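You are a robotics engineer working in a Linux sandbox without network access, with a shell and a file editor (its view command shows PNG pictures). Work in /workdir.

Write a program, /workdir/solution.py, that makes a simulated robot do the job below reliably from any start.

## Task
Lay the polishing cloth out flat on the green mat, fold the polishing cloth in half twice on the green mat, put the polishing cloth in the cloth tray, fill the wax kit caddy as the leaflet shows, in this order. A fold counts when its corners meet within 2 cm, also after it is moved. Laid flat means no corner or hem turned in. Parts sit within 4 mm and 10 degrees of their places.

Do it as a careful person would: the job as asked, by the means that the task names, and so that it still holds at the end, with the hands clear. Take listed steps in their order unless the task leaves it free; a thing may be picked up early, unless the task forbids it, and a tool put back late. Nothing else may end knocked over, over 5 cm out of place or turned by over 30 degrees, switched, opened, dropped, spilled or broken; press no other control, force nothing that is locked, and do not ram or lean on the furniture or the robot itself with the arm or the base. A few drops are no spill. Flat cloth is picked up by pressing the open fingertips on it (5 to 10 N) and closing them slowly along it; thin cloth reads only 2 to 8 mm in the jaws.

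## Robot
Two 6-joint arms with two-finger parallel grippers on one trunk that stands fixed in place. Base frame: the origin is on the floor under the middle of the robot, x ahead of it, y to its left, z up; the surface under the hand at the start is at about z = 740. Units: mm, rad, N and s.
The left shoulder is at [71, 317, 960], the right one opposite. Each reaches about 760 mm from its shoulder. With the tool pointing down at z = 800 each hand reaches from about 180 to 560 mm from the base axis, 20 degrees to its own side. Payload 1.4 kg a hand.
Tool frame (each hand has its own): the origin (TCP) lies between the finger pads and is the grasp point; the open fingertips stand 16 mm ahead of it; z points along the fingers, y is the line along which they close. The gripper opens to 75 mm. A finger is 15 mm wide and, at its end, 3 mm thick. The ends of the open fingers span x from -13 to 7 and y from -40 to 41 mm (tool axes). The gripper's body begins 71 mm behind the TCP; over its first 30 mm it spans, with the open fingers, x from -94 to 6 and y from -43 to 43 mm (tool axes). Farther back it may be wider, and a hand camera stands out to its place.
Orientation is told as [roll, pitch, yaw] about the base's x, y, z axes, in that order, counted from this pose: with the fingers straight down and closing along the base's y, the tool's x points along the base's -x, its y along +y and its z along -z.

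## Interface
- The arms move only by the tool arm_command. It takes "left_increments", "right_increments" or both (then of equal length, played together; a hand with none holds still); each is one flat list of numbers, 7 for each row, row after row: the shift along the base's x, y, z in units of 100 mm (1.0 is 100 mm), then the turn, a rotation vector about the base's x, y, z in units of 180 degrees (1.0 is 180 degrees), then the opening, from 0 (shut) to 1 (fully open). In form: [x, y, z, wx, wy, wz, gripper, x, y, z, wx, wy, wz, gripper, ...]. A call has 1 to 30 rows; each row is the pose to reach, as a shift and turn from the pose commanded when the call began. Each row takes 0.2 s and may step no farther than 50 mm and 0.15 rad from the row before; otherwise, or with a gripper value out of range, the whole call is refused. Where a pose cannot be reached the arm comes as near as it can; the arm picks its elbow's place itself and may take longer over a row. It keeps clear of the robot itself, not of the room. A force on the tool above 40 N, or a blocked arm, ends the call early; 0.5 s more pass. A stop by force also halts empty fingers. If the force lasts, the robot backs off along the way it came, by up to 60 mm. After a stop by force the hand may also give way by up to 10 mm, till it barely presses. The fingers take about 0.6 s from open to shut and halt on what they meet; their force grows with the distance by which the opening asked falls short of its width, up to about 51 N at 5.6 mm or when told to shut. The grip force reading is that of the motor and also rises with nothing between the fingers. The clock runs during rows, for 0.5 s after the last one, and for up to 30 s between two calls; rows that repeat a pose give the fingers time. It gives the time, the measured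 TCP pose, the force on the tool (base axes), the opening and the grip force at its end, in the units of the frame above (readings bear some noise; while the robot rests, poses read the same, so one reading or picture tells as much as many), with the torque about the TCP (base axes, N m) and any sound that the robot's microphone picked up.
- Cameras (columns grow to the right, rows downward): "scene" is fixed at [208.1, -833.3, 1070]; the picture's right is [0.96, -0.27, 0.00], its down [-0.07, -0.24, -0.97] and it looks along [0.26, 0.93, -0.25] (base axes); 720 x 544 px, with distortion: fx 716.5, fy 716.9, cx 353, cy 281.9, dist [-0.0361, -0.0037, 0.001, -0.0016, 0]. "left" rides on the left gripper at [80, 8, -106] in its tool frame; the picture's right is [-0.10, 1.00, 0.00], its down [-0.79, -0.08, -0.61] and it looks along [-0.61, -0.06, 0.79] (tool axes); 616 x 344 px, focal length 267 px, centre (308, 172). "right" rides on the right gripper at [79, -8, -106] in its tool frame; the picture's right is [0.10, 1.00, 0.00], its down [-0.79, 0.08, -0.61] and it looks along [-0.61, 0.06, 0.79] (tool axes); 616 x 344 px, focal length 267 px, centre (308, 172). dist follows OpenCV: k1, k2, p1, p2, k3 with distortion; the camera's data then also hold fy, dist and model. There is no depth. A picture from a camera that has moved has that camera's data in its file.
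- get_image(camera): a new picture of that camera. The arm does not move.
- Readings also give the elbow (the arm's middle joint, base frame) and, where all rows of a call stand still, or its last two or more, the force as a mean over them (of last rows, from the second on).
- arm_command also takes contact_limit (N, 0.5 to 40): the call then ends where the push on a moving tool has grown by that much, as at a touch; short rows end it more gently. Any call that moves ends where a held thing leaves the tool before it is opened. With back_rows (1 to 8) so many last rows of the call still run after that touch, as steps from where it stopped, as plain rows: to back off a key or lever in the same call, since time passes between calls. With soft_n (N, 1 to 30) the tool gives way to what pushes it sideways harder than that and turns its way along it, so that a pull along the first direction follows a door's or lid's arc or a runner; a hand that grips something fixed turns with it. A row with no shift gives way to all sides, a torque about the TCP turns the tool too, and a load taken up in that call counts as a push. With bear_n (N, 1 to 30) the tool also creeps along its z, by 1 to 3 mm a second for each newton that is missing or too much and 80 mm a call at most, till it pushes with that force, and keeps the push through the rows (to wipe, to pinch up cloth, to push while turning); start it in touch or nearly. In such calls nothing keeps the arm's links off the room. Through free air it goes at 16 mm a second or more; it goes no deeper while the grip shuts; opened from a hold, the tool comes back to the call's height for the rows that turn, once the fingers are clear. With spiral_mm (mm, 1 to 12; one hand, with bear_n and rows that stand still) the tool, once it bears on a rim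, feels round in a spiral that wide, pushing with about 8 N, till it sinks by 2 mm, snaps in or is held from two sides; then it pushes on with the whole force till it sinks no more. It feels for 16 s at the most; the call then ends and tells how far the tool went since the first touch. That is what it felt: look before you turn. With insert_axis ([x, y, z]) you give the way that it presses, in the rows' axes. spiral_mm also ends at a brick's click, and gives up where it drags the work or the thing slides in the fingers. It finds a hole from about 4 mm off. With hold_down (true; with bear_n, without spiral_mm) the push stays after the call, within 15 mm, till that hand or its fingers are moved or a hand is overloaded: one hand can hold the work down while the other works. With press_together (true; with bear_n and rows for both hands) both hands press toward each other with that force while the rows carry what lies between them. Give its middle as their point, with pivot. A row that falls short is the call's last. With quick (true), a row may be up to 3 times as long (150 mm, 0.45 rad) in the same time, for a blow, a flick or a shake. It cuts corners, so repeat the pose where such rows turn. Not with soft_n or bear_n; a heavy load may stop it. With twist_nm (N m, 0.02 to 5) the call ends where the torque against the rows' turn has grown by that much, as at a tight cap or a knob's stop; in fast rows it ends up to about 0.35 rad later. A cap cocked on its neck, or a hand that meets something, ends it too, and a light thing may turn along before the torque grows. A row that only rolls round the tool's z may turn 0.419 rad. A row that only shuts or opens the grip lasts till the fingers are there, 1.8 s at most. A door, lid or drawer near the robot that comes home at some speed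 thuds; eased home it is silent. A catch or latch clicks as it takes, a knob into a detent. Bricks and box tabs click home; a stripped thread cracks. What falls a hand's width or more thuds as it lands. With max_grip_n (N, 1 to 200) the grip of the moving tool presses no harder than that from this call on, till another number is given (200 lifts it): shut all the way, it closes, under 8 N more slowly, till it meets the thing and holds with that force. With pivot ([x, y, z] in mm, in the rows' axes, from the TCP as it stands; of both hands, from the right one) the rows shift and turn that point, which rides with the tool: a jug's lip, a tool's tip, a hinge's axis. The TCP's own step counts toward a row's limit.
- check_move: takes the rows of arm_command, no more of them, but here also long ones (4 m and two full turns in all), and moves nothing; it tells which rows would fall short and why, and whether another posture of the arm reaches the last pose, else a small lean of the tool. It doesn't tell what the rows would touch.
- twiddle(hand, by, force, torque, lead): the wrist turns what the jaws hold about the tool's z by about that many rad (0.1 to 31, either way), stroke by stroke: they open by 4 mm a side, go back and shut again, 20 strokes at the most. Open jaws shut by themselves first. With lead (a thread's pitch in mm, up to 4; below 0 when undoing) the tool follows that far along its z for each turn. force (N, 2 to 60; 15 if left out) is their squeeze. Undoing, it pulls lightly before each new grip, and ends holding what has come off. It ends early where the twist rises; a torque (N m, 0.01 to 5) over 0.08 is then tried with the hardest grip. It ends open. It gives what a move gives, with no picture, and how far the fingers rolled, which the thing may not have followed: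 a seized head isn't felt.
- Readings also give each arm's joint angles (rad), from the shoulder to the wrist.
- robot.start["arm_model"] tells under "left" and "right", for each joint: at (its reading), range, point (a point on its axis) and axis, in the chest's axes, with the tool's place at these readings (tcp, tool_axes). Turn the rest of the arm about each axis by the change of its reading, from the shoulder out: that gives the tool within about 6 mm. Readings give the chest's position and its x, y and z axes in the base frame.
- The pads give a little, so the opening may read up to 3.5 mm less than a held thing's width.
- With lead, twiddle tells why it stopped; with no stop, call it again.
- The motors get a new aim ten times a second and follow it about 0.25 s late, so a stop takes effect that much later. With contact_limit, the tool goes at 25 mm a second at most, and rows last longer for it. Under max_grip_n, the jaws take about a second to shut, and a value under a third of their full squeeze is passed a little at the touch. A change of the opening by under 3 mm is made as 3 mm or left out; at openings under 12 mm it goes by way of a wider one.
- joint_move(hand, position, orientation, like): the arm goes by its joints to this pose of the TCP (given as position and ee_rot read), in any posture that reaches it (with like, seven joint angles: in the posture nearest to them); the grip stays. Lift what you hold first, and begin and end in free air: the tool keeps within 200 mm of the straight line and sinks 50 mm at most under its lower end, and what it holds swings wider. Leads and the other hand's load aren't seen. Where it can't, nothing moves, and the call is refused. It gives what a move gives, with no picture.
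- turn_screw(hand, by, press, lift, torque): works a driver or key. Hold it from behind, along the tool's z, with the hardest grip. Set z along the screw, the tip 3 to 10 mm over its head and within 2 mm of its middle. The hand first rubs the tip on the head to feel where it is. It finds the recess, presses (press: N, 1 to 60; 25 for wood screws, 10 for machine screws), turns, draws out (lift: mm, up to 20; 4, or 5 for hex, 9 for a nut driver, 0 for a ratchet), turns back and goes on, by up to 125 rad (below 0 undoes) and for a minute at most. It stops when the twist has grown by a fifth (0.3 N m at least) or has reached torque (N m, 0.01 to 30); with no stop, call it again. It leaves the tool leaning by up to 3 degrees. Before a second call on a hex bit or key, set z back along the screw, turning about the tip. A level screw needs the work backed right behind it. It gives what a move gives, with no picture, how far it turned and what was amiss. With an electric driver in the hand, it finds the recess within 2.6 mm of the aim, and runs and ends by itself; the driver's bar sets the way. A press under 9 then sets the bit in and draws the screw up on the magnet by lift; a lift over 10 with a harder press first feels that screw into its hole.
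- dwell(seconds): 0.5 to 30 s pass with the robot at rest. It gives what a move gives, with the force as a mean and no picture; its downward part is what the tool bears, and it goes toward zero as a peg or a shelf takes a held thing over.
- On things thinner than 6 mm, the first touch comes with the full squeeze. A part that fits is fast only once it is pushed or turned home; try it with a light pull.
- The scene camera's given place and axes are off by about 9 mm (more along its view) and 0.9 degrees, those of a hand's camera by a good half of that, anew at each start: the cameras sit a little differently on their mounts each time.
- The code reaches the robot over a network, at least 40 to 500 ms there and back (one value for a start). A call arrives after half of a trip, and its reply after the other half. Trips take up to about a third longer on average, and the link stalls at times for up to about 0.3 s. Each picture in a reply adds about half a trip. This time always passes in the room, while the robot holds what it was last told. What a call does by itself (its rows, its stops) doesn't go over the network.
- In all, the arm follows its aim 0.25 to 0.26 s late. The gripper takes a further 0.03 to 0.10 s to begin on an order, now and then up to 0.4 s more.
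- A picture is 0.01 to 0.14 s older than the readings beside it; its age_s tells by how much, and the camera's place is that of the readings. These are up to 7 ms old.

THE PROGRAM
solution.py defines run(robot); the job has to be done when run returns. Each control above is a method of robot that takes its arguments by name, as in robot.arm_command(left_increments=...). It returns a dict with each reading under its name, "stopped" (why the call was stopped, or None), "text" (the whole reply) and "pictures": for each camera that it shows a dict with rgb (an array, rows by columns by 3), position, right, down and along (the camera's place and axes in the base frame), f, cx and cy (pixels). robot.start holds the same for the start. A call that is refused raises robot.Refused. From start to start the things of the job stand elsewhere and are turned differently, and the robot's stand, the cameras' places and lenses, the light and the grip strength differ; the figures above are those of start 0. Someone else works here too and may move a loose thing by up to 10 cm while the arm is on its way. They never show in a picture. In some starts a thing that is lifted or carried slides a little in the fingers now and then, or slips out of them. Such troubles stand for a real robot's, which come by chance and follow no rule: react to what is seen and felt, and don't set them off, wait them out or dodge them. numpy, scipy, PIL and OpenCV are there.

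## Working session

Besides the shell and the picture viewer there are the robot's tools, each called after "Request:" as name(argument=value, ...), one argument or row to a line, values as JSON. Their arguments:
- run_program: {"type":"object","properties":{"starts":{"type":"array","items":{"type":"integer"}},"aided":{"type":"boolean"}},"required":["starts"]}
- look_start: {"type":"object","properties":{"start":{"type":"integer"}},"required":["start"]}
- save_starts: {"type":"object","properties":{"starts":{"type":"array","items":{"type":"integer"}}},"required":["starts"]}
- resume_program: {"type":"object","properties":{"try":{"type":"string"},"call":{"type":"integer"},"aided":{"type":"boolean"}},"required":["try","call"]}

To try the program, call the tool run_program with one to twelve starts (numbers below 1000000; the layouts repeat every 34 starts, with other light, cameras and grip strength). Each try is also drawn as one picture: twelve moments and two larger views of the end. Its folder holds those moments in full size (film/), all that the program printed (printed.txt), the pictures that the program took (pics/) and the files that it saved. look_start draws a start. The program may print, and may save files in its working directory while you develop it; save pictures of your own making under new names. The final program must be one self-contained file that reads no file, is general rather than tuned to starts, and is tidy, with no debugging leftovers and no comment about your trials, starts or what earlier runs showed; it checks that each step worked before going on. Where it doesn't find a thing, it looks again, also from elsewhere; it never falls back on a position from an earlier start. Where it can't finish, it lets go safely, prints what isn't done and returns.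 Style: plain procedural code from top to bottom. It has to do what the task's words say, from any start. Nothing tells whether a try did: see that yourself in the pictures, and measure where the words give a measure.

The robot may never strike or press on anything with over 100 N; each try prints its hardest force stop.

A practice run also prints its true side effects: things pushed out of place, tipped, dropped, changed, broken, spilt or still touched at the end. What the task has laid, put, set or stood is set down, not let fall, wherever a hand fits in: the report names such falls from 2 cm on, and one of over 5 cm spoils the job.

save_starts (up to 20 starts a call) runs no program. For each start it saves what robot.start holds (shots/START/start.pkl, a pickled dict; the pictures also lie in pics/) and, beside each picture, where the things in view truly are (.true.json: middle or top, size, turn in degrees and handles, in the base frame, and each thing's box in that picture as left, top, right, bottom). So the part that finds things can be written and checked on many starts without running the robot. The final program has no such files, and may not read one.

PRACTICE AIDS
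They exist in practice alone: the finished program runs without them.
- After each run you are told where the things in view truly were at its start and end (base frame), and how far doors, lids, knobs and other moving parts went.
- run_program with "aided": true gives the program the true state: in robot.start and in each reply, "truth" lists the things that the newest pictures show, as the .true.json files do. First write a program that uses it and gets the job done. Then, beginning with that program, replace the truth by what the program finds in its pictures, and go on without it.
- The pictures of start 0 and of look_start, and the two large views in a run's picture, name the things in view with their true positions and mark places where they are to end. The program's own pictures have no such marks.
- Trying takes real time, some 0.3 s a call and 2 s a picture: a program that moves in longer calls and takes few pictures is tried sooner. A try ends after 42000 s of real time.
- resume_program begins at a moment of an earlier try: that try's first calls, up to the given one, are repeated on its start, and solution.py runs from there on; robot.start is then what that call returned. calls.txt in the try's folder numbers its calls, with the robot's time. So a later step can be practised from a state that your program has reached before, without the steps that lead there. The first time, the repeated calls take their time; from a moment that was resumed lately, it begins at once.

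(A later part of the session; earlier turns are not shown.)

Request:
run_program(
  starts=[68,71,74,76,79,90,94,95,97,87,69,96],
  aided=true,
)

```text
start 68: the program ran to its end; ended at 360 s after 203 calls; force stops 0; side effects: none; picture: runs/035_start68/film.png
truly, at the start (base frame, mm): polishing cloth middle [389.0, 99.0, 767.0], its own corners [[392.0, 162.0, 744.0], [471.0, 117.0, 750.0], [313.0, 26.0, 744.0], [366.0, 171.0, 752.0]], 24% lying open; green mat top [440.0, 100.0, 743.0], turned -90.0 degrees; tray top [440.0, -255.0, 744.0], turned -90.0 degrees; wax kit caddy middle [607.0, 544.0, 755.0], turned 47.0 degrees; polish bottle middle [419.0, 408.0, 797.0], turned 140.0 degrees; glass rinse bottle middle [284.0, 472.0, 795.0], turned 106.0 degrees; tire gel bottle middle [330.0, 388.0, 790.0], turned 35.0 degrees; detailing brush middle [695.0, 348.0, 806.0], turned -95.0 degrees; car wax tin middle [353.0, 685.0, 763.0], turned -129.0 degrees; buffing pad middle [408.0, 509.0, 767.0], turned -121.0 degrees; waxing pad middle [514.0, 367.0, 767.0], turned -111.0 degrees; cloth tray middle [440.0, -255.0, 754.0], turned -90.0 degrees
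truly, at the end (base frame, mm): polishing cloth middle [389.0, 99.0, 767.0], its own corners [[392.0, 162.0, 744.0], [471.0, 117.0, 750.0], [313.0, 26.0, 744.0], [366.0, 171.0, 752.0]], 24% lying open; green mat top [440.0, 100.0, 743.0], turned -90.0 degrees; tray top [440.0, -255.0, 744.0], turned -90.0 degrees; wax kit caddy middle [604.0, 540.0, 755.0], turned 48.0 degrees; polish bottle middle [529.0, 500.0, 805.0], turned 92.0 degrees; glass rinse bottle middle [571.0, 544.0, 803.0], turned 86.0 degrees; tire gel bottle middle [604.0, 589.0, 798.0], turned 39.0 degrees; detailing brush middle [616.0, 625.0, 806.0], turned -74.0 degrees; car wax tin middle [353.0, 685.0, 763.0], turned -129.0 degrees; buffing pad middle [408.0, 509.0, 767.0], turned -121.0 degrees; waxing pad middle [514.0, 367.0, 767.0], turned -111.0 degrees; drying block middle [692.0, 348.0, 755.0], turned -95.0 degrees; cloth tray middle [440.0, -255.0, 754.0], turned -90.0 degrees
the detailing brush is not in the caddy

start 71: the program ran to its end; ended at 584 s after 264 calls; force stops 0; side effects: none; picture: runs/035_start71/film.png
truly, at the start (base frame, mm): polishing cloth middle [461.0, 136.0, 765.0], its own corners [[501.0, 185.0, 744.0], [548.0, 113.0, 752.0], [355.0, 112.0, 744.0], [479.0, 203.0, 761.0]], 25% lying open; green mat top [440.0, 150.0, 743.0], turned -90.0 degrees; tray top [440.0, -205.0, 744.0], turned -90.0 degrees; wax kit caddy middle [543.0, 599.0, 755.0], turned 85.0 degrees; polish bottle middle [718.0, 475.0, 797.0], turned -14.0 degrees; glass rinse bottle middle [418.0, 590.0, 795.0], turned -120.0 degrees; tire gel bottle middle [524.0, 403.0, 790.0], turned 97.0 degrees; detailing brush middle [611.0, 412.0, 806.0], turned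 -85.0 degrees; car wax tin middle [282.0, 429.0, 763.0], turned -79.0 degrees; buffing pad middle [313.0, 587.0, 767.0], turned 23.0 degrees; waxing pad middle [310.0, 513.0, 767.0], turned -75.0 degrees; cloth tray middle [440.0, -205.0, 754.0], turned -90.0 degrees
truly, at the end (base frame, mm): polishing cloth middle [461.0, 136.0, 765.0], its own corners [[501.0, 185.0, 744.0], [548.0, 113.0, 752.0], [355.0, 112.0, 744.0], [479.0, 203.0, 761.0]], 25% lying open; green mat top [440.0, 150.0, 743.0], turned -90.0 degrees; tray top [440.0, -205.0, 744.0], turned -90.0 degrees; wax kit caddy middle [542.0, 598.0, 755.0], turned 84.0 degrees; polish bottle middle [505.0, 523.0, 805.0], turned 6.0 degrees; glass rinse bottle middle [510.0, 579.0, 803.0], turned -120.0 degrees; tire gel bottle middle [514.0, 638.0, 798.0], turned 132.0 degrees; detailing brush middle [502.0, 673.0, 806.0], turned -57.0 degrees; car wax tin middle [565.0, 521.0, 771.0], turned -130.0 degrees; buffing pad middle [568.0, 598.0, 775.0], turned 19.0 degrees; waxing pad middle [575.0, 669.0, 775.0], turned -58.0 degrees; cloth tray middle [440.0, -205.0, 754.0], turned -90.0 degrees

start 74: the program ran to its end; ended at 557 s after 248 calls; force stops 0; side effects: none; picture: runs/035_start74/film.png
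truly, at the start (base frame, mm): polishing cloth middle [341.0, 68.0, 762.0], its own corners [[376.0, 119.0, 744.0], [446.0, 52.0, 758.0], [257.0, 36.0, 744.0], [318.0, 134.0, 744.0]], 24% lying open; green mat top [340.0, 0.0, 743.0], turned -90.0 degrees; tray top [340.0, -355.0, 744.0], turned -90.0 degrees; wax kit caddy middle [447.0, 417.0, 755.0], turned 81.0 degrees; polish bottle middle [314.0, 347.0, 797.0], turned -54.0 degrees; glass rinse bottle middle [210.0, 431.0, 795.0], turned 132.0 degrees; tire gel bottle middle [319.0, 425.0, 790.0], turned 40.0 degrees; detailing brush middle [576.0, 262.0, 806.0], turned -82.0 degrees; car wax tin middle [225.0, 275.0, 763.0], turned -117.0 degrees; buffing pad middle [320.0, 574.0, 767.0], turned -76.0 degrees; waxing pad middle [177.0, 361.0, 767.0], turned -74.0 degrees; cloth tray middle [340.0, -355.0, 754.0], turned -90.0 degrees; drying block middle [576.0, 262.0, 755.0], turned -82.0 degrees
truly, at the end (base frame, mm): polishing cloth middle [341.0, 68.0, 762.0], its own corners [[376.0, 119.0, 744.0], [446.0, 52.0, 758.0], [257.0, 36.0, 744.0], [318.0, 134.0, 744.0]], 24% lying open; tray top [340.0, -355.0, 744.0], turned -90.0 degrees; wax kit caddy middle [446.0, 417.0, 755.0], turned 81.0 degrees; polish bottle middle [403.0, 344.0, 805.0], turned -57.0 degrees; glass rinse bottle middle [411.0, 401.0, 803.0], turned 108.0 degrees; tire gel bottle middle [422.0, 460.0, 798.0], turned 33.0 degrees; detailing brush middle [428.0, 507.0, 810.0], turned -52.0 degrees; car wax tin middle [464.0, 337.0, 771.0], turned -115.0 degrees; buffing pad middle [473.0, 415.0, 775.0], turned -111.0 degrees; waxing pad middle [177.0, 361.0, 767.0], turned -74.0 degrees; leaflet middle [721.0, -29.0, 873.0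], turned -100.0 degrees; drying block middle [576.0, 262.0, 755.0], turned -82.0 degrees; cloth tray middle [340.0, -355.0, 754.0], turned -90.0 degrees
the waxing pad is not in the caddy

start 76: the program ran to its end; ended at 315 s after 172 calls; force stops 0; side effects: none; picture: runs/035_start76/film.png
truly, at the start (base frame, mm): polishing cloth middle [479.0, -138.0, 761.0], its own corners [[527.0, -86.0, 744.0], [574.0, -161.0, 752.0], [399.0, -151.0, 744.0], [495.0, -60.0, 744.0]], 28% lying open; green mat top [490.0, -100.0, 743.0], turned -90.0 degrees; tray top [490.0, -455.0, 744.0], turned -90.0 degrees; wax kit caddy middle [583.0, 339.0, 755.0], turned 77.0 degrees; polish bottle middle [435.0, 174.0, 797.0], turned -22.0 degrees; glass rinse bottle middle [376.0, 352.0, 795.0], turned -85.0 degrees; tire gel bottle middle [454.0, 421.0, 790.0], turned -177.0 degrees; detailing brush middle [727.0, 34.0, 806.0], turned -101.0 degrees; car wax tin middle [344.0, 203.0, 763.0], turned -68.0 degrees; buffing pad middle [345.0, 420.0, 767.0], turned 81.0 degrees; waxing pad middle [626.0, 159.0, 767.0], turned -121.0 degrees
truly, at the end (base frame, mm): polishing cloth middle [479.0, -138.0, 761.0], its own corners [[527.0, -86.0, 744.0], [574.0, -161.0, 752.0], [399.0, -151.0, 744.0], [495.0, -60.0, 744.0]], 28% lying open; tray top [490.0, -455.0, 744.0], turned -90.0 degrees; wax kit caddy middle [582.0, 340.0, 755.0], turned 77.0 degrees; polish bottle middle [533.0, 270.0, 805.0], turned -9.0 degrees; glass rinse bottle middle [546.0, 326.0, 803.0], turned -95.0 degrees; tire gel bottle middle [558.0, 381.0, 798.0], turned 179.0 degrees; detailing brush middle [571.0, 430.0, 810.0], turned -82.0 degrees; car wax tin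 middle [591.0, 262.0, 771.0], turned -64.0 degrees; buffing pad middle [608.0, 336.0, 775.0], turned 85.0 degrees; waxing pad middle [627.0, 405.0, 775.0], turned -115.0 degrees; cloth tray middle [490.0, -455.0, 754.0], turned -90.0 degrees

start 79: the program ran to its end; ended at 395 s after 188 calls; force stops 0; side effects: none; picture: runs/035_start79/film.png
truly, at the start (base frame, mm): polishing cloth middle [399.0, 140.0, 761.0], its own corners [[448.0, 189.0, 744.0], [494.0, 111.0, 754.0], [309.0, 128.0, 744.0], [421.0, 206.0, 755.0]], 28% lying open; green mat top [390.0, 100.0, 743.0], turned -90.0 degrees; tray top [390.0, -255.0, 744.0], turned -90.0 degrees; wax kit caddy middle [564.0, 542.0, 755.0], turned 125.0 degrees; polish bottle middle [287.0, 448.0, 797.0], turned -11.0 degrees; glass rinse bottle middle [485.0, 368.0, 795.0], turned 6.0 degrees; tire gel bottle middle [326.0, 585.0, 790.0], turned -135.0 degrees; detailing brush middle [624.0, 311.0, 806.0], turned -63.0 degrees; car wax tin middle [255.0, 365.0, 763.0], turned 3.0 degrees; buffing pad middle [357.0, 509.0, 767.0], turned 172.0 degrees; waxing pad middle [397.0, 376.0, 767.0], turned 150.0 degrees; cloth tray middle [390.0, -255.0, 754.0], turned -90.0 degrees; drying block middle [624.0, 311.0, 755.0], turned -63.0 degrees
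truly, at the end (base frame, mm): polishing cloth middle [399.0, 140.0, 761.0], its own corners [[448.0, 189.0, 744.0], [494.0, 111.0, 754.0], [309.0, 128.0, 744.0], [421.0, 206.0, 755.0]], 28% lying open; tray top [390.0, -255.0, 744.0], turned -90.0 degrees; wax kit caddy middle [564.0, 542.0, 755.0], turned 125.0 degrees; polish bottle middle [584.0, 459.0, 805.0], turned -35.0 degrees; glass rinse bottle middle [548.0, 507.0, 803.0], turned 19.0 degrees; tire gel bottle middle [515.0, 555.0, 798.0], turned -147.0 degrees; detailing brush middle [462.0, 601.0, 807.0], turned -43.0 degrees; car wax tin middle [255.0, 365.0, 763.0], turned 3.0 degrees; buffing pad middle [357.0, 509.0, 767.0], turned 172.0 degrees; waxing pad middle [397.0, 376.0, 767.0], turned 150.0 degrees; drying block middle [621.0, 310.0, 755.0], turned -63.0 degrees; cloth tray middle [390.0, -255.0, 754.0], turned -90.0 degrees
solution.py:2042: RuntimeWarning: invalid value encountered in divide
  log("   solid", colours, to_local("mat", pose), "yaw %.1f" % (pose[2] / DEG), "match %.2f" % (total / area)[0], "area %.2f" % (area[0] / size ** 2))  #DEV
the detailing brush is not in the caddy

start 90: the program ran to its end; ended at 309 s after 185 calls; force stops 0; side effects: none; picture: runs/035_start90/film.png
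truly, at the start (base frame, mm): polishing cloth middle [421.0, 269.0, 761.0], its own corners [[453.0, 328.0, 744.0], [526.0, 259.0, 755.0], [322.0, 226.0, 744.0], [386.0, 346.0, 744.0]], 25% lying open; green mat top [440.0, 250.0, 743.0], turned -90.0 degrees; tray top [440.0, -105.0, 744.0], turned -90.0 degrees; wax kit caddy middle [523.0, 600.0, 755.0], turned -84.0 degrees; polish bottle middle [328.0, 576.0, 797.0], turned 75.0 degrees; glass rinse bottle middle [366.0, 686.0, 795.0], turned -177.0 degrees; tire gel bottle middle [395.0, 537.0, 790.0], turned 39.0 degrees; detailing brush middle [674.0, 400.0, 806.0], turned -107.0 degrees; car wax tin middle [450.0, 796.0, 763.0], turned -177.0 degrees; buffing pad middle [294.0, 656.0, 767.0], turned -65.0 degrees; waxing pad middle [328.0, 779.0, 767.0], turned 32.0 degrees; cloth tray middle [440.0, -105.0, 754.0], turned -90.0 degrees
truly, at the end (base frame, mm): polishing cloth middle [421.0, 269.0, 761.0], its own corners [[453.0, 328.0, 744.0], [526.0, 259.0, 755.0], [322.0, 226.0, 744.0], [386.0, 346.0, 744.0]], 25% lying open; tray top [440.0, -105.0, 744.0], turned -90.0 degrees; wax kit caddy middle [523.0, 599.0, 755.0], turned -84.0 degrees; polish bottle middle [544.0, 680.0, 805.0], turned 71.0 degrees; glass rinse bottle middle [549.0, 619.0, 803.0], turned 163.0 degrees; tire gel bottle middle [556.0, 562.0, 798.0], turned 39.0 degrees; detailing brush middle [561.0, 513.0, 810.0], turned -94.0 degrees; car wax tin middle [490.0, 671.0, 771.0], turned 174.0 degrees; buffing pad middle [494.0, 590.0, 775.0], turned -88.0 degrees; waxing pad middle [502.0, 520.0, 775.0], turned -35.0 degrees

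start 94: the program ran to its end; ended at 333 s after 195 calls; force stops 1, the hardest at 40 N; side effects: none; picture: runs/035_start94/film.png
truly, at the start (base frame, mm): polishing cloth middle [388.0, -115.0, 766.0], its own corners [[379.0, -45.0, 744.0], [471.0, -80.0, 745.0], [307.0, -186.0, 744.0], [374.0, -54.0, 745.0]], 25% lying open; green mat top [440.0, -50.0, 743.0], turned -90.0 degrees; tray top [440.0, -405.0, 744.0], turned -90.0 degrees; wax kit caddy middle [644.0, 324.0, 755.0], turned 171.0 degrees; polish bottle middle [457.0, 211.0, 797.0], turned -174.0 degrees; glass rinse bottle middle [318.0, 467.0, 795.0], turned -76.0 degrees; tire gel bottle middle [686.0, 51.0, 790.0], turned 159.0 degrees; detailing brush middle [665.0, 170.0, 806.0], turned -105.0 degrees; car wax tin middle [433.0, 311.0, 763.0], turned 155.0 degrees; buffing pad middle [396.0, 393.0, 767.0], turned 175.0 degrees; waxing pad middle [296.0, 292.0, 767.0], turned 22.0 degrees; cloth tray middle [440.0, -405.0, 754.0], turned -90.0 degrees
truly, at the end (base frame, mm): polishing cloth middle [388.0, -115.0, 766.0], its own corners [[379.0, -45.0, 744.0], [471.0, -80.0, 745.0], [307.0, -186.0, 744.0], [374.0, -54.0, 745.0]], 25% lying open; green mat top [440.0, -50.0, 743.0], turned -90.0 degrees; tray top [440.0, -405.0, 744.0], turned -90.0 degrees; wax kit caddy middle [643.0, 324.0, 755.0], turned 171.0 degrees; polish bottle middle [719.0, 281.0, 805.0], turned -161.0 degrees; glass rinse bottle middle [658.0, 289.0, 803.0], turned -107.0 degrees; tire gel bottle middle [602.0, 297.0, 798.0], turned 180.0 degrees; detailing brush middle [551.0, 304.0, 810.0], turned -97.0 degrees; car wax tin middle [719.0, 342.0, 771.0], turned 130.0 degrees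; buffing pad middle [642.0, 354.0, 775.0], turned 134.0 degrees; waxing pad middle [570.0, 363.0, 775.0], turned 106.0 degrees; cloth tray middle [440.0, -405.0, 754.0], turned -90.0 degrees

start 95: the program ran to its end; ended at 517 s after 270 calls; force stops 0; side effects: none; picture: runs/035_start95/film.png
truly, at the start (base frame, mm): polishing cloth middle [460.0, 42.0, 763.0], its own corners [[501.0, 97.0, 744.0], [550.0, 19.0, 753.0], [366.0, 30.0, 744.0], [478.0, 117.0, 744.0]], 25% lying open; green mat top [490.0, 0.0, 743.0], turned -90.0 degrees; tray top [490.0, -355.0, 744.0], turned -90.0 degrees; wax kit caddy middle [665.0, 468.0, 755.0], turned -125.0 degrees; polish bottle middle [344.0, 302.0, 797.0], turned -160.0 degrees; glass rinse bottle middle [428.0, 270.0, 795.0], turned 48.0 degrees; tire gel bottle middle [618.0, 254.0, 790.0], turned 109.0 degrees; detailing brush middle [754.0, 264.0, 806.0], turned -83.0 degrees; car wax tin middle [506.0, 277.0, 763.0], turned 74.0 degrees; buffing pad middle [373.0, 409.0, 767.0], turned 80.0 degrees; waxing pad middle [411.0, 548.0, 767.0], turned 7.0 degrees
truly, at the end (base frame, mm): polishing cloth middle [460.0, 42.0, 763.0], its own corners [[501.0, 97.0, 744.0], [550.0, 19.0, 753.0], [366.0, 30.0, 744.0], [478.0, 117.0, 744.0]], 25% lying open; tray top [490.0, -355.0, 744.0], turned -90.0 degrees; wax kit caddy middle [662.0, 468.0, 755.0], turned -124.0 degrees; polish bottle middle [731.0, 516.0, 805.0], turned -103.0 degrees; glass rinse bottle middle [696.0, 468.0, 803.0], turned 81.0 degrees; tire gel bottle middle [664.0, 418.0, 798.0], turned 122.0 degrees; detailing brush middle [638.0, 380.0, 810.0], turned -73.0 degrees; car wax tin middle [678.0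, 544.0, 771.0], turned 76.0 degrees; buffing pad middle [634.0, 480.0, 775.0], turned 70.0 degrees; waxing pad middle [594.0, 422.0, 775.0], turned -46.0 degrees; cloth tray middle [490.0, -355.0, 754.0], turned -90.0 degrees

start 97: the program ran to its end; ended at 266 s after 151 calls; force stops 0; side effects: none; picture: runs/035_start97/film.png
truly, at the start (base frame, mm): polishing cloth middle [460.0, -52.0, 764.0], its own corners [[498.0, 6.0, 744.0], [552.0, -74.0, 750.0], [367.0, -65.0, 744.0], [481.0, 21.0, 744.0]], 27% lying open; green mat top [490.0, -100.0, 743.0], turned -90.0 degrees; tray top [490.0, -455.0, 744.0], turned -90.0 degrees; wax kit caddy middle [646.0, 349.0, 755.0], turned 66.0 degrees; polish bottle middle [439.0, 196.0, 797.0], turned 44.0 degrees; glass rinse bottle middle [480.0, 382.0, 795.0], turned -78.0 degrees; tire gel bottle middle [587.0, 149.0, 790.0], turned -45.0 degrees; detailing brush middle [719.0, 105.0, 806.0], turned -82.0 degrees; car wax tin middle [362.0, 192.0, 763.0], turned -95.0 degrees; buffing pad middle [382.0, 375.0, 767.0], turned -82.0 degrees; waxing pad middle [347.0, 298.0, 767.0], turned -36.0 degrees; cloth tray middle [490.0, -455.0, 754.0], turned -90.0 degrees; drying block middle [720.0, 105.0, 755.0], turned -82.0 degrees
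truly, at the end (base frame, mm): polishing cloth middle [460.0, -52.0, 764.0], its own corners [[498.0, 6.0, 744.0], [552.0, -74.0, 750.0], [367.0, -65.0, 744.0], [481.0, 21.0, 744.0]], 27% lying open; tray top [490.0, -455.0, 744.0], turned -90.0 degrees; wax kit caddy middle [645.0, 349.0, 755.0], turned 66.0 degrees; polish bottle middle [582.0, 287.0, 805.0], turned 53.0 degrees; glass rinse bottle middle [606.0, 342.0, 803.0], turned -80.0 degrees; tire gel bottle middle [635.0, 396.0, 798.0], turned -41.0 degrees; detailing brush middle [631.0, 433.0, 806.0], turned -56.0 degrees; car wax tin middle [362.0, 192.0, 763.0], turned -95.0 degrees; buffing pad middle [382.0, 375.0, 767.0], turned -82.0 degrees; waxing pad middle [347.0, 298.0, 767.0], turned -36.0 degrees; cloth tray middle [490.0, -455.0, 754.0], turned -90.0 degrees
solution.py:2042: RuntimeWarning: invalid value encountered in divide
  log("   solid", colours, to_local("mat", pose), "yaw %.1f" % (pose[2] / DEG), "match %.2f" % (total / area)[0], "area %.2f" % (area[0] / size ** 2))  #DEV
the detailing brush is not in the caddy

start 87: the program ran to its end; ended at 367 s after 207 calls; force stops 0; side effects: none; picture: runs/035_start87/film.png
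truly, at the start (base frame, mm): polishing cloth middle [452.0, 128.0, 762.0], its own corners [[452.0, 198.0, 744.0], [541.0, 162.0, 747.0], [368.0, 70.0, 744.0], [358.0, 188.0, 744.0]], 29% lying open; green mat top [440.0, 100.0, 743.0], turned -90.0 degrees; tray top [440.0, -255.0, 744.0], turned -90.0 degrees; wax kit caddy middle [583.0, 592.0, 755.0], turned -121.0 degrees; polish bottle middle [401.0, 608.0, 797.0], turned 17.0 degrees; glass rinse bottle middle [309.0, 662.0, 795.0], turned -104.0 degrees; tire gel bottle middle [588.0, 362.0, 790.0], turned 121.0 degrees; detailing brush middle [658.0, 344.0, 806.0], turned -98.0 degrees; car wax tin middle [349.0, 372.0, 763.0], turned -154.0 degrees; buffing pad middle [414.0, 499.0, 767.0], turned -99.0 degrees; waxing pad middle [444.0, 392.0, 767.0], turned -4.0 degrees; cloth tray middle [440.0, -255.0, 754.0], turned -90.0 degrees; drying block middle [658.0, 344.0, 755.0], turned -98.0 degrees
truly, at the end (base frame, mm): polishing cloth middle [452.0, 128.0, 762.0], its own corners [[452.0, 198.0, 744.0], [541.0, 162.0, 747.0], [368.0, 70.0, 744.0], [358.0, 188.0, 744.0]], 29% lying open; tray top [440.0, -255.0, 744.0], turned -90.0 degrees; wax kit caddy middle [582.0, 591.0, 755.0], turned -121.0 degrees; polish bottle middle [651.0, 646.0, 805.0], turned 4.0 degrees; glass rinse bottle middle [622.0, 593.0, 803.0], turned -132.0 degrees; tire gel bottle middle [588.0, 544.0, 798.0], turned 134.0 degrees; detailing brush middle [539.0, 494.0, 806.0], turned -110.0 degrees; car wax tin middle [349.0, 372.0, 763.0], turned -154.0 degrees; buffing pad middle [414.0, 499.0, 767.0], turned -99.0 degrees; waxing pad middle [444.0, 392.0, 767.0], turned -4.0 degrees; drying block middle [658.0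, 344.0, 755.0], turned -98.0 degrees; cloth tray middle [440.0, -255.0, 754.0], turned -90.0 degrees
the detailing brush is not in the caddy

start 69: the program ran to its end; ended at 332 s after 187 calls; force stops 0; side effects: none; picture: runs/035_start69/film.png
truly, at the start (base frame, mm): polishing cloth middle [450.0, -166.0, 762.0], its own corners [[504.0, -107.0, 744.0], [541.0, -196.0, 750.0], [363.0, -160.0, 744.0], [467.0, -101.0, 745.0]], 25% lying open; green mat top [490.0, -200.0, 743.0], turned -90.0 degrees; tray top [490.0, -555.0, 744.0], turned -90.0 degrees; wax kit caddy middle [592.0, 177.0, 755.0], turned -96.0 degrees; polish bottle middle [457.0, 300.0, 797.0], turned -69.0 degrees; glass rinse bottle middle [369.0, 351.0, 795.0], turned 49.0 degrees; tire gel bottle middle [722.0, 157.0, 790.0], turned -87.0 degrees; detailing brush middle [722.0, 75.0, 806.0], turned -99.0 degrees; car wax tin middle [411.0, 77.0, 763.0], turned -35.0 degrees; buffing pad middle [435.0, 218.0, 767.0], turned 82.0 degrees; waxing pad middle [362.0, 187.0, 767.0], turned -89.0 degrees
truly, at the end (base frame, mm): polishing cloth middle [450.0, -166.0, 762.0], its own corners [[504.0, -107.0, 744.0], [541.0, -196.0, 750.0], [363.0, -160.0, 744.0], [467.0, -101.0, 745.0]], 25% lying open; green mat top [490.0, -200.0, 743.0], turned -90.0 degrees; tray top [490.0, -555.0, 744.0], turned -90.0 degrees; wax kit caddy middle [589.0, 177.0, 755.0], turned -95.0 degrees; polish bottle middle [627.0, 252.0, 805.0], turned -68.0 degrees; glass rinse bottle middle [621.0, 196.0, 803.0], turned 33.0 degrees; tire gel bottle middle [616.0, 139.0, 798.0], turned -112.0 degrees; detailing brush middle [613.0, 84.0, 810.0], turned -114.0 degrees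; car wax tin middle [567.0, 255.0, 771.0], turned -10.0 degrees; buffing pad middle [559.0, 175.0, 775.0], turned 84.0 degrees; waxing pad middle [553.0, 105.0, 775.0], turned -85.0 degrees; cloth tray middle [490.0, -555.0, 754.0], turned -90.0 degrees

start 96: the program ran to its end; ended at 358 s after 194 calls; force stops 0; side effects: none; picture: runs/035_start96/film.png
truly, at the start (base frame, mm): polishing cloth middle [367.0, -160.0, 763.0], its own corners [[386.0, -94.0, 744.0], [462.0, -149.0, 750.0], [279.0, -209.0, 746.0], [366.0, -76.0, 747.0]], 26% lying open; green mat top [440.0, -150.0, 743.0], turned -90.0 degrees; tray top [440.0, -505.0, 744.0], turned -90.0 degrees; wax kit caddy middle [541.0, 253.0, 755.0], turned -87.0 degrees; polish bottle middle [396.0, 166.0, 797.0], turned 30.0 degrees; glass rinse bottle middle [327.0, 278.0, 795.0], turned -47.0 degrees; tire gel bottle middle [486.0, 89.0, 790.0], turned -18.0 degrees; detailing brush middle [741.0, 53.0, 806.0], turned -118.0 degrees; car wax tin middle [318.0, 190.0, 763.0], turned -89.0 degrees; buffing pad middle [406.0, 325.0, 767.0], turned 119.0 degrees; waxing pad middle [418.0, 409.0, 767.0], turned -165.0 degrees; cloth tray middle [440.0, -505.0, 754.0], turned -90.0 degrees
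truly, at the end (base frame, mm): polishing cloth middle [367.0, -160.0, 763.0], its own corners [[386.0, -94.0, 744.0], [462.0, -149.0, 750.0], [279.0, -209.0, 746.0], [366.0, -76.0, 747.0]], 26% lying open; green mat top [440.0, -150.0, 743.0], turned -90.0 degrees; tray top [440.0, -505.0, 744.0], turned -90.0 degrees; wax kit caddy middle [539.0, 252.0, 755.0], turned -86.0 degrees; polish bottle middle [563.0, 336.0, 805.0], turned 66.0 degrees; glass rinse bottle middle [565.0, 275.0, 803.0], turned -50.0 degrees; tire gel bottle middle [570.0, 219.0, 798.0], turned 3.0 degrees; detailing brush middle [557.0, 183.0, 806.0], turned -124.0 degrees; car wax tin middle [318.0, 190.0, 763.0], turned -89.0 degrees; buffing pad middle [406.0, 325.0, 767.0], turned 119.0 degrees; waxing pad middle [418.0, 409.0, 767.0], turned -165.0 degrees; cloth tray middle [440.0, -505.0, 754.0], turned -90.0 degrees
the detailing brush is not in the caddy
```

```bash
cd /workdir; grep -h -o "MB [0-9]*" runs/035_*/log.txt | sort -k2 -n | tail -1; for s in 68 71 79 97 87 96 74 76 90 94 95 69; do echo "== $s"; grep "brush" runs/035_start$s/log.txt | grep "GRIP d\|LOW\|SEATED\|TAKEN\|SEEN" | sed -e 's/detailing brush//' | cut -c1-7,14-90 | head -9; done
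```

```text
MB 342
== 68
 201.5 GRIP  cost 5.8 ('tilt', 56, 'clear', 39)
 204.1 SEEN  match 0.90 shift [8.3 2.7 0. ]
 204.1 GRIP  cost 5.8 ('tilt', 56, 'clear', 37)
 205.6 SEEN  match 0.87 shift [-0.7 -1.1  0. ]
 213.0 TAKEN  True
 252.5 LOW  [-3.3 -3.9] 747.658405326348
 257.4 SEATED  match 0.00 off [ -1.   -0.  -21.6]
 257.4 SEATED  match 0.00 off [-0. -0. -0.]
 260.5 SEATED  match -0.49 off [ -4.3  -0.6 -60.7]
== 71
 205.0 GRIP  cost 2.1 ('tilt', 35, 'clear', 77)
 208.8 SEEN  match 0.89 shift [4.4 2.5 0. ]
 220.8 TAKEN  True
 245.6 LOW  [-7.1 -3.2] 751.1932641530028
 251.8 SEATED  match 0.74 off [-1.4  1.2  2.4]
== 79
 165.7 GRIP  cost 1.8 ('tilt', 35, 'clear', 77)
 169.6 SEEN  match 0.88 shift [2.8 0.3 0. ]
 180.5 TAKEN  True
 236.9 LOW  [-11.7  -6.3] 750.0846147263712
 242.7 SEATED  match -0.03 off [ -2.3  -0.7 -26.4]
 242.7 SEATED  match 0.00 off [-0. -0. -0.]
 245.5 SEATED  match -0.30 off [ -5.7   0.8 -50.9]
 245.5 SEATED  match -0.27 off [ -3.8   0.9 -54. ]
 250.0 SEATED  match -0.18 off [ -9.2  -1.8 -36.5]
== 97
 121.9 GRIP  cost 6.4 ('tilt', 56, 'clear', 49)
 124.7 SEEN  match 0.87 shift [ 1.2 -1.7  0. ]
 132.3 TAKEN  True
 153.3 LOW  [-4.7  0.5] 747.0716505870745
 158.2 SEATED  match 0.00 off [ -0.4  -0.3 -11.4]
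 158.2 SEATED  match 0.00 off [-0. -0. -0.]
 167.5 SEATED  match -0.06 off [ -8.8  -4.5 -37.4]
 167.5 SEATED  match -0.03 off [-10.7  -4.  -34.8]
 185.4 GRIP  cost 3.0 ('tilt', 41, 'clear', 15)
== 87
 192.4 GRIP  cost 2.9 ('tilt', 42, 'clear', 77)
 195.2 SEEN  match 0.88 shift [2.8 2.5 0. ]
 204.3 TAKEN  True
 224.0 LOW  [-8.5 -3.3] 748.7123945404884
 229.0 SEATED  match -0.02 off [ -1.8  -0.6 -22. ]
 229.0 SEATED  match 0.00 off [-0. -0. -0.]
 231.4 SEATED  match 0.07 off [ -4.4  -3.2 -46.8]
 231.4 SEATED  match 0.08 off [  0.9  -2.8 -52.8]
 236.1 SEATED  match -0.07 off [ -9.6  -3.7 -38.4]
== 96
 164.4 GRIP  cost 8.6 ('tilt', 62, 'clear', 34)
 167.5 SEEN  match 0.85 shift [-1.5 -0.7  0. ]
 176.8 TAKEN  True
 217.9 LOW  [0.7 2.1] 749.3216125159491
 223.1 SEATED  match -0.01 off [ -0.2   0.3 -11.9]
 223.1 SEATED  match 0.00 off [-0. -0. -0.]
 227.1 SEATED  match -0.03 off [ -4.9   8.6 -32.9]
 227.1 SEATED  match -0.05 off [ -4.7  12.3 -26.4]
 230.1 SEATED  match -0.08 off [ -6.7   8.6 -34.5]
== 74
 169.8 GRIP  cost 0.8 ('tilt', 21, 'clear', 78)
 173.3 SEEN  match 0.84 shift [-0.4  0.   0. ]
 183.3 TAKEN  True
 198.3 LOW  [-2.7  1. ] 746.1558668484505
 204.0 SEATED  match 0.85 off [-2.  -0.2  3.6]
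== 76
 139.4 GRIP  cost 9.8 ('tilt', 70, 'clear', 24)
 143.3 SEEN  match 0.82 shift [4.5 0.5 0. ]
 153.1 TAKEN  True
 176.3 LOW  [ 2.9 -2. ] 751.7208745784371
 181.3 SEATED  match 0.67 off [-0.6 -1.2  2.5]
== 90
 170.8 GRIP  cost 3.2 ('tilt', 42, 'clear', 58)
 173.2 SEEN  match 0.89 shift [2.8 0.1 0. ]
 181.7 TAKEN  True
 199.8 LOW  [0.5 0. ] 747.382746798223
 204.7 SEATED  match 0.79 off [-0.1 -2.5  4.2]
== 94
 190.7 GRIP  cost 2.9 ('tilt', 42, 'clear', 71)
 194.4 SEEN  match 0.86 shift [ 1.3 -0.3  0. ]
 203.0 TAKEN  True
 214.4 LOW  [-6.1 -3.5] 749.1989390832883
 218.9 SEATED  match 0.00 off [-0. -0. -0.]
 218.9 SEATED  match 0.00 off [-0. -0. -0.]
 220.8 SEATED  match 0.78 off [-0.  -1.8 -1.1]
== 95
 256.1 GRIP  cost 6.7 ('tilt', 56, 'clear', 77)
 258.7 SEEN  match 0.86 shift [10.1 -1.8  0. ]
 258.7 GRIP  cost 7.6 ('tilt', 62, 'clear', 74)
 260.9 SEEN  match 0.87 shift [-6.3 -1.8  0. ]
 270.3 TAKEN  True
 292.8 LOW  [-0.7  3. ] 749.3032966744515
 298.0 SEATED  match 0.66 off [-1.   2.4  4.1]
== 69
 187.7 GRIP  cost 7.8 ('tilt', 62, 'clear', 31)
 189.8 SEEN  match 0.84 shift [ 4.6 -1.   0. ]
 197.9 TAKEN  True
 216.0 LOW  [ 0.1 -0.5] 750.2054319650107
 220.9 SEATED  match 0.68 off [ 0.  -0.9  2.3]
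```

```bash
cd /workdir; ls; ls src dev | head -120; wc -l src/p*.py
```

```text
__pycache__
dev
pics
runs
shots
solution.py
src
start0
view
dev:
build.py
cal1.py
cal2.py
cal3.py
e0.py
e1.py
e10.py
e11.py
e12.py
e13.py
e14.py
e15.py
e16.py
e17.py
e18.py
e19.py
e2.py
e20.py
e21.py
e22.py
e3.py
e4.py
e5.py
e6.py
e7.py
e8.py
e9.py
fake.py
fric.py
g1.py
g2.py
kin.py
kp.py
lg.sh
lib0.py
lib1.py
load.py
mk.sh
mkresume.py
mont.py
old
old_p5_run008.py
prof.py
src_before_017
sumlog.sh
summary.py
summary2.py
t1.py
t10.py
t11.py
t12.py
t13.py
t14.py
t15.py
t16.py
t17.py
t18.py
t19.py
t2.py
t20.py
t21.py
t22.py
t23.py
t24.py
t25.py
t26.py
t27.py
t28.py
t29.py
t3.py
t30.py
t31.py
t32.py
t33.py
t34.py
t35.py
t36.py
t37.py
t38.py
t39.py
t4.py
t40.py
t41.py
t5.py
t6.py
t7.py
t8.py
t9.py
tips.py
v1.py
v10.py
v11.py
v12.py
v13.py
v14.py
v15.py
v16.py
v17.py
v18.py
v19.py
v2.py
v20.py
v21.py
v22.py
v3.py
v4.py
v5.py
v6.py
v7.py
v8.py
v9.py

src:
p1_model.py
p2_motion.py
p3_sight.py
p4_cloth_sight.py
p5_cloth.py
p6_fold.py
   254 src/p1_model.py
   407 src/p2_motion.py
   356 src/p3_sight.py
   139 src/p4_cloth_sight.py
   448 src/p5_cloth.py
   329 src/p6_fold.py
   398 src/p7_kit_sight.py
   301 src/p8_kit.py
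  2632 total
```

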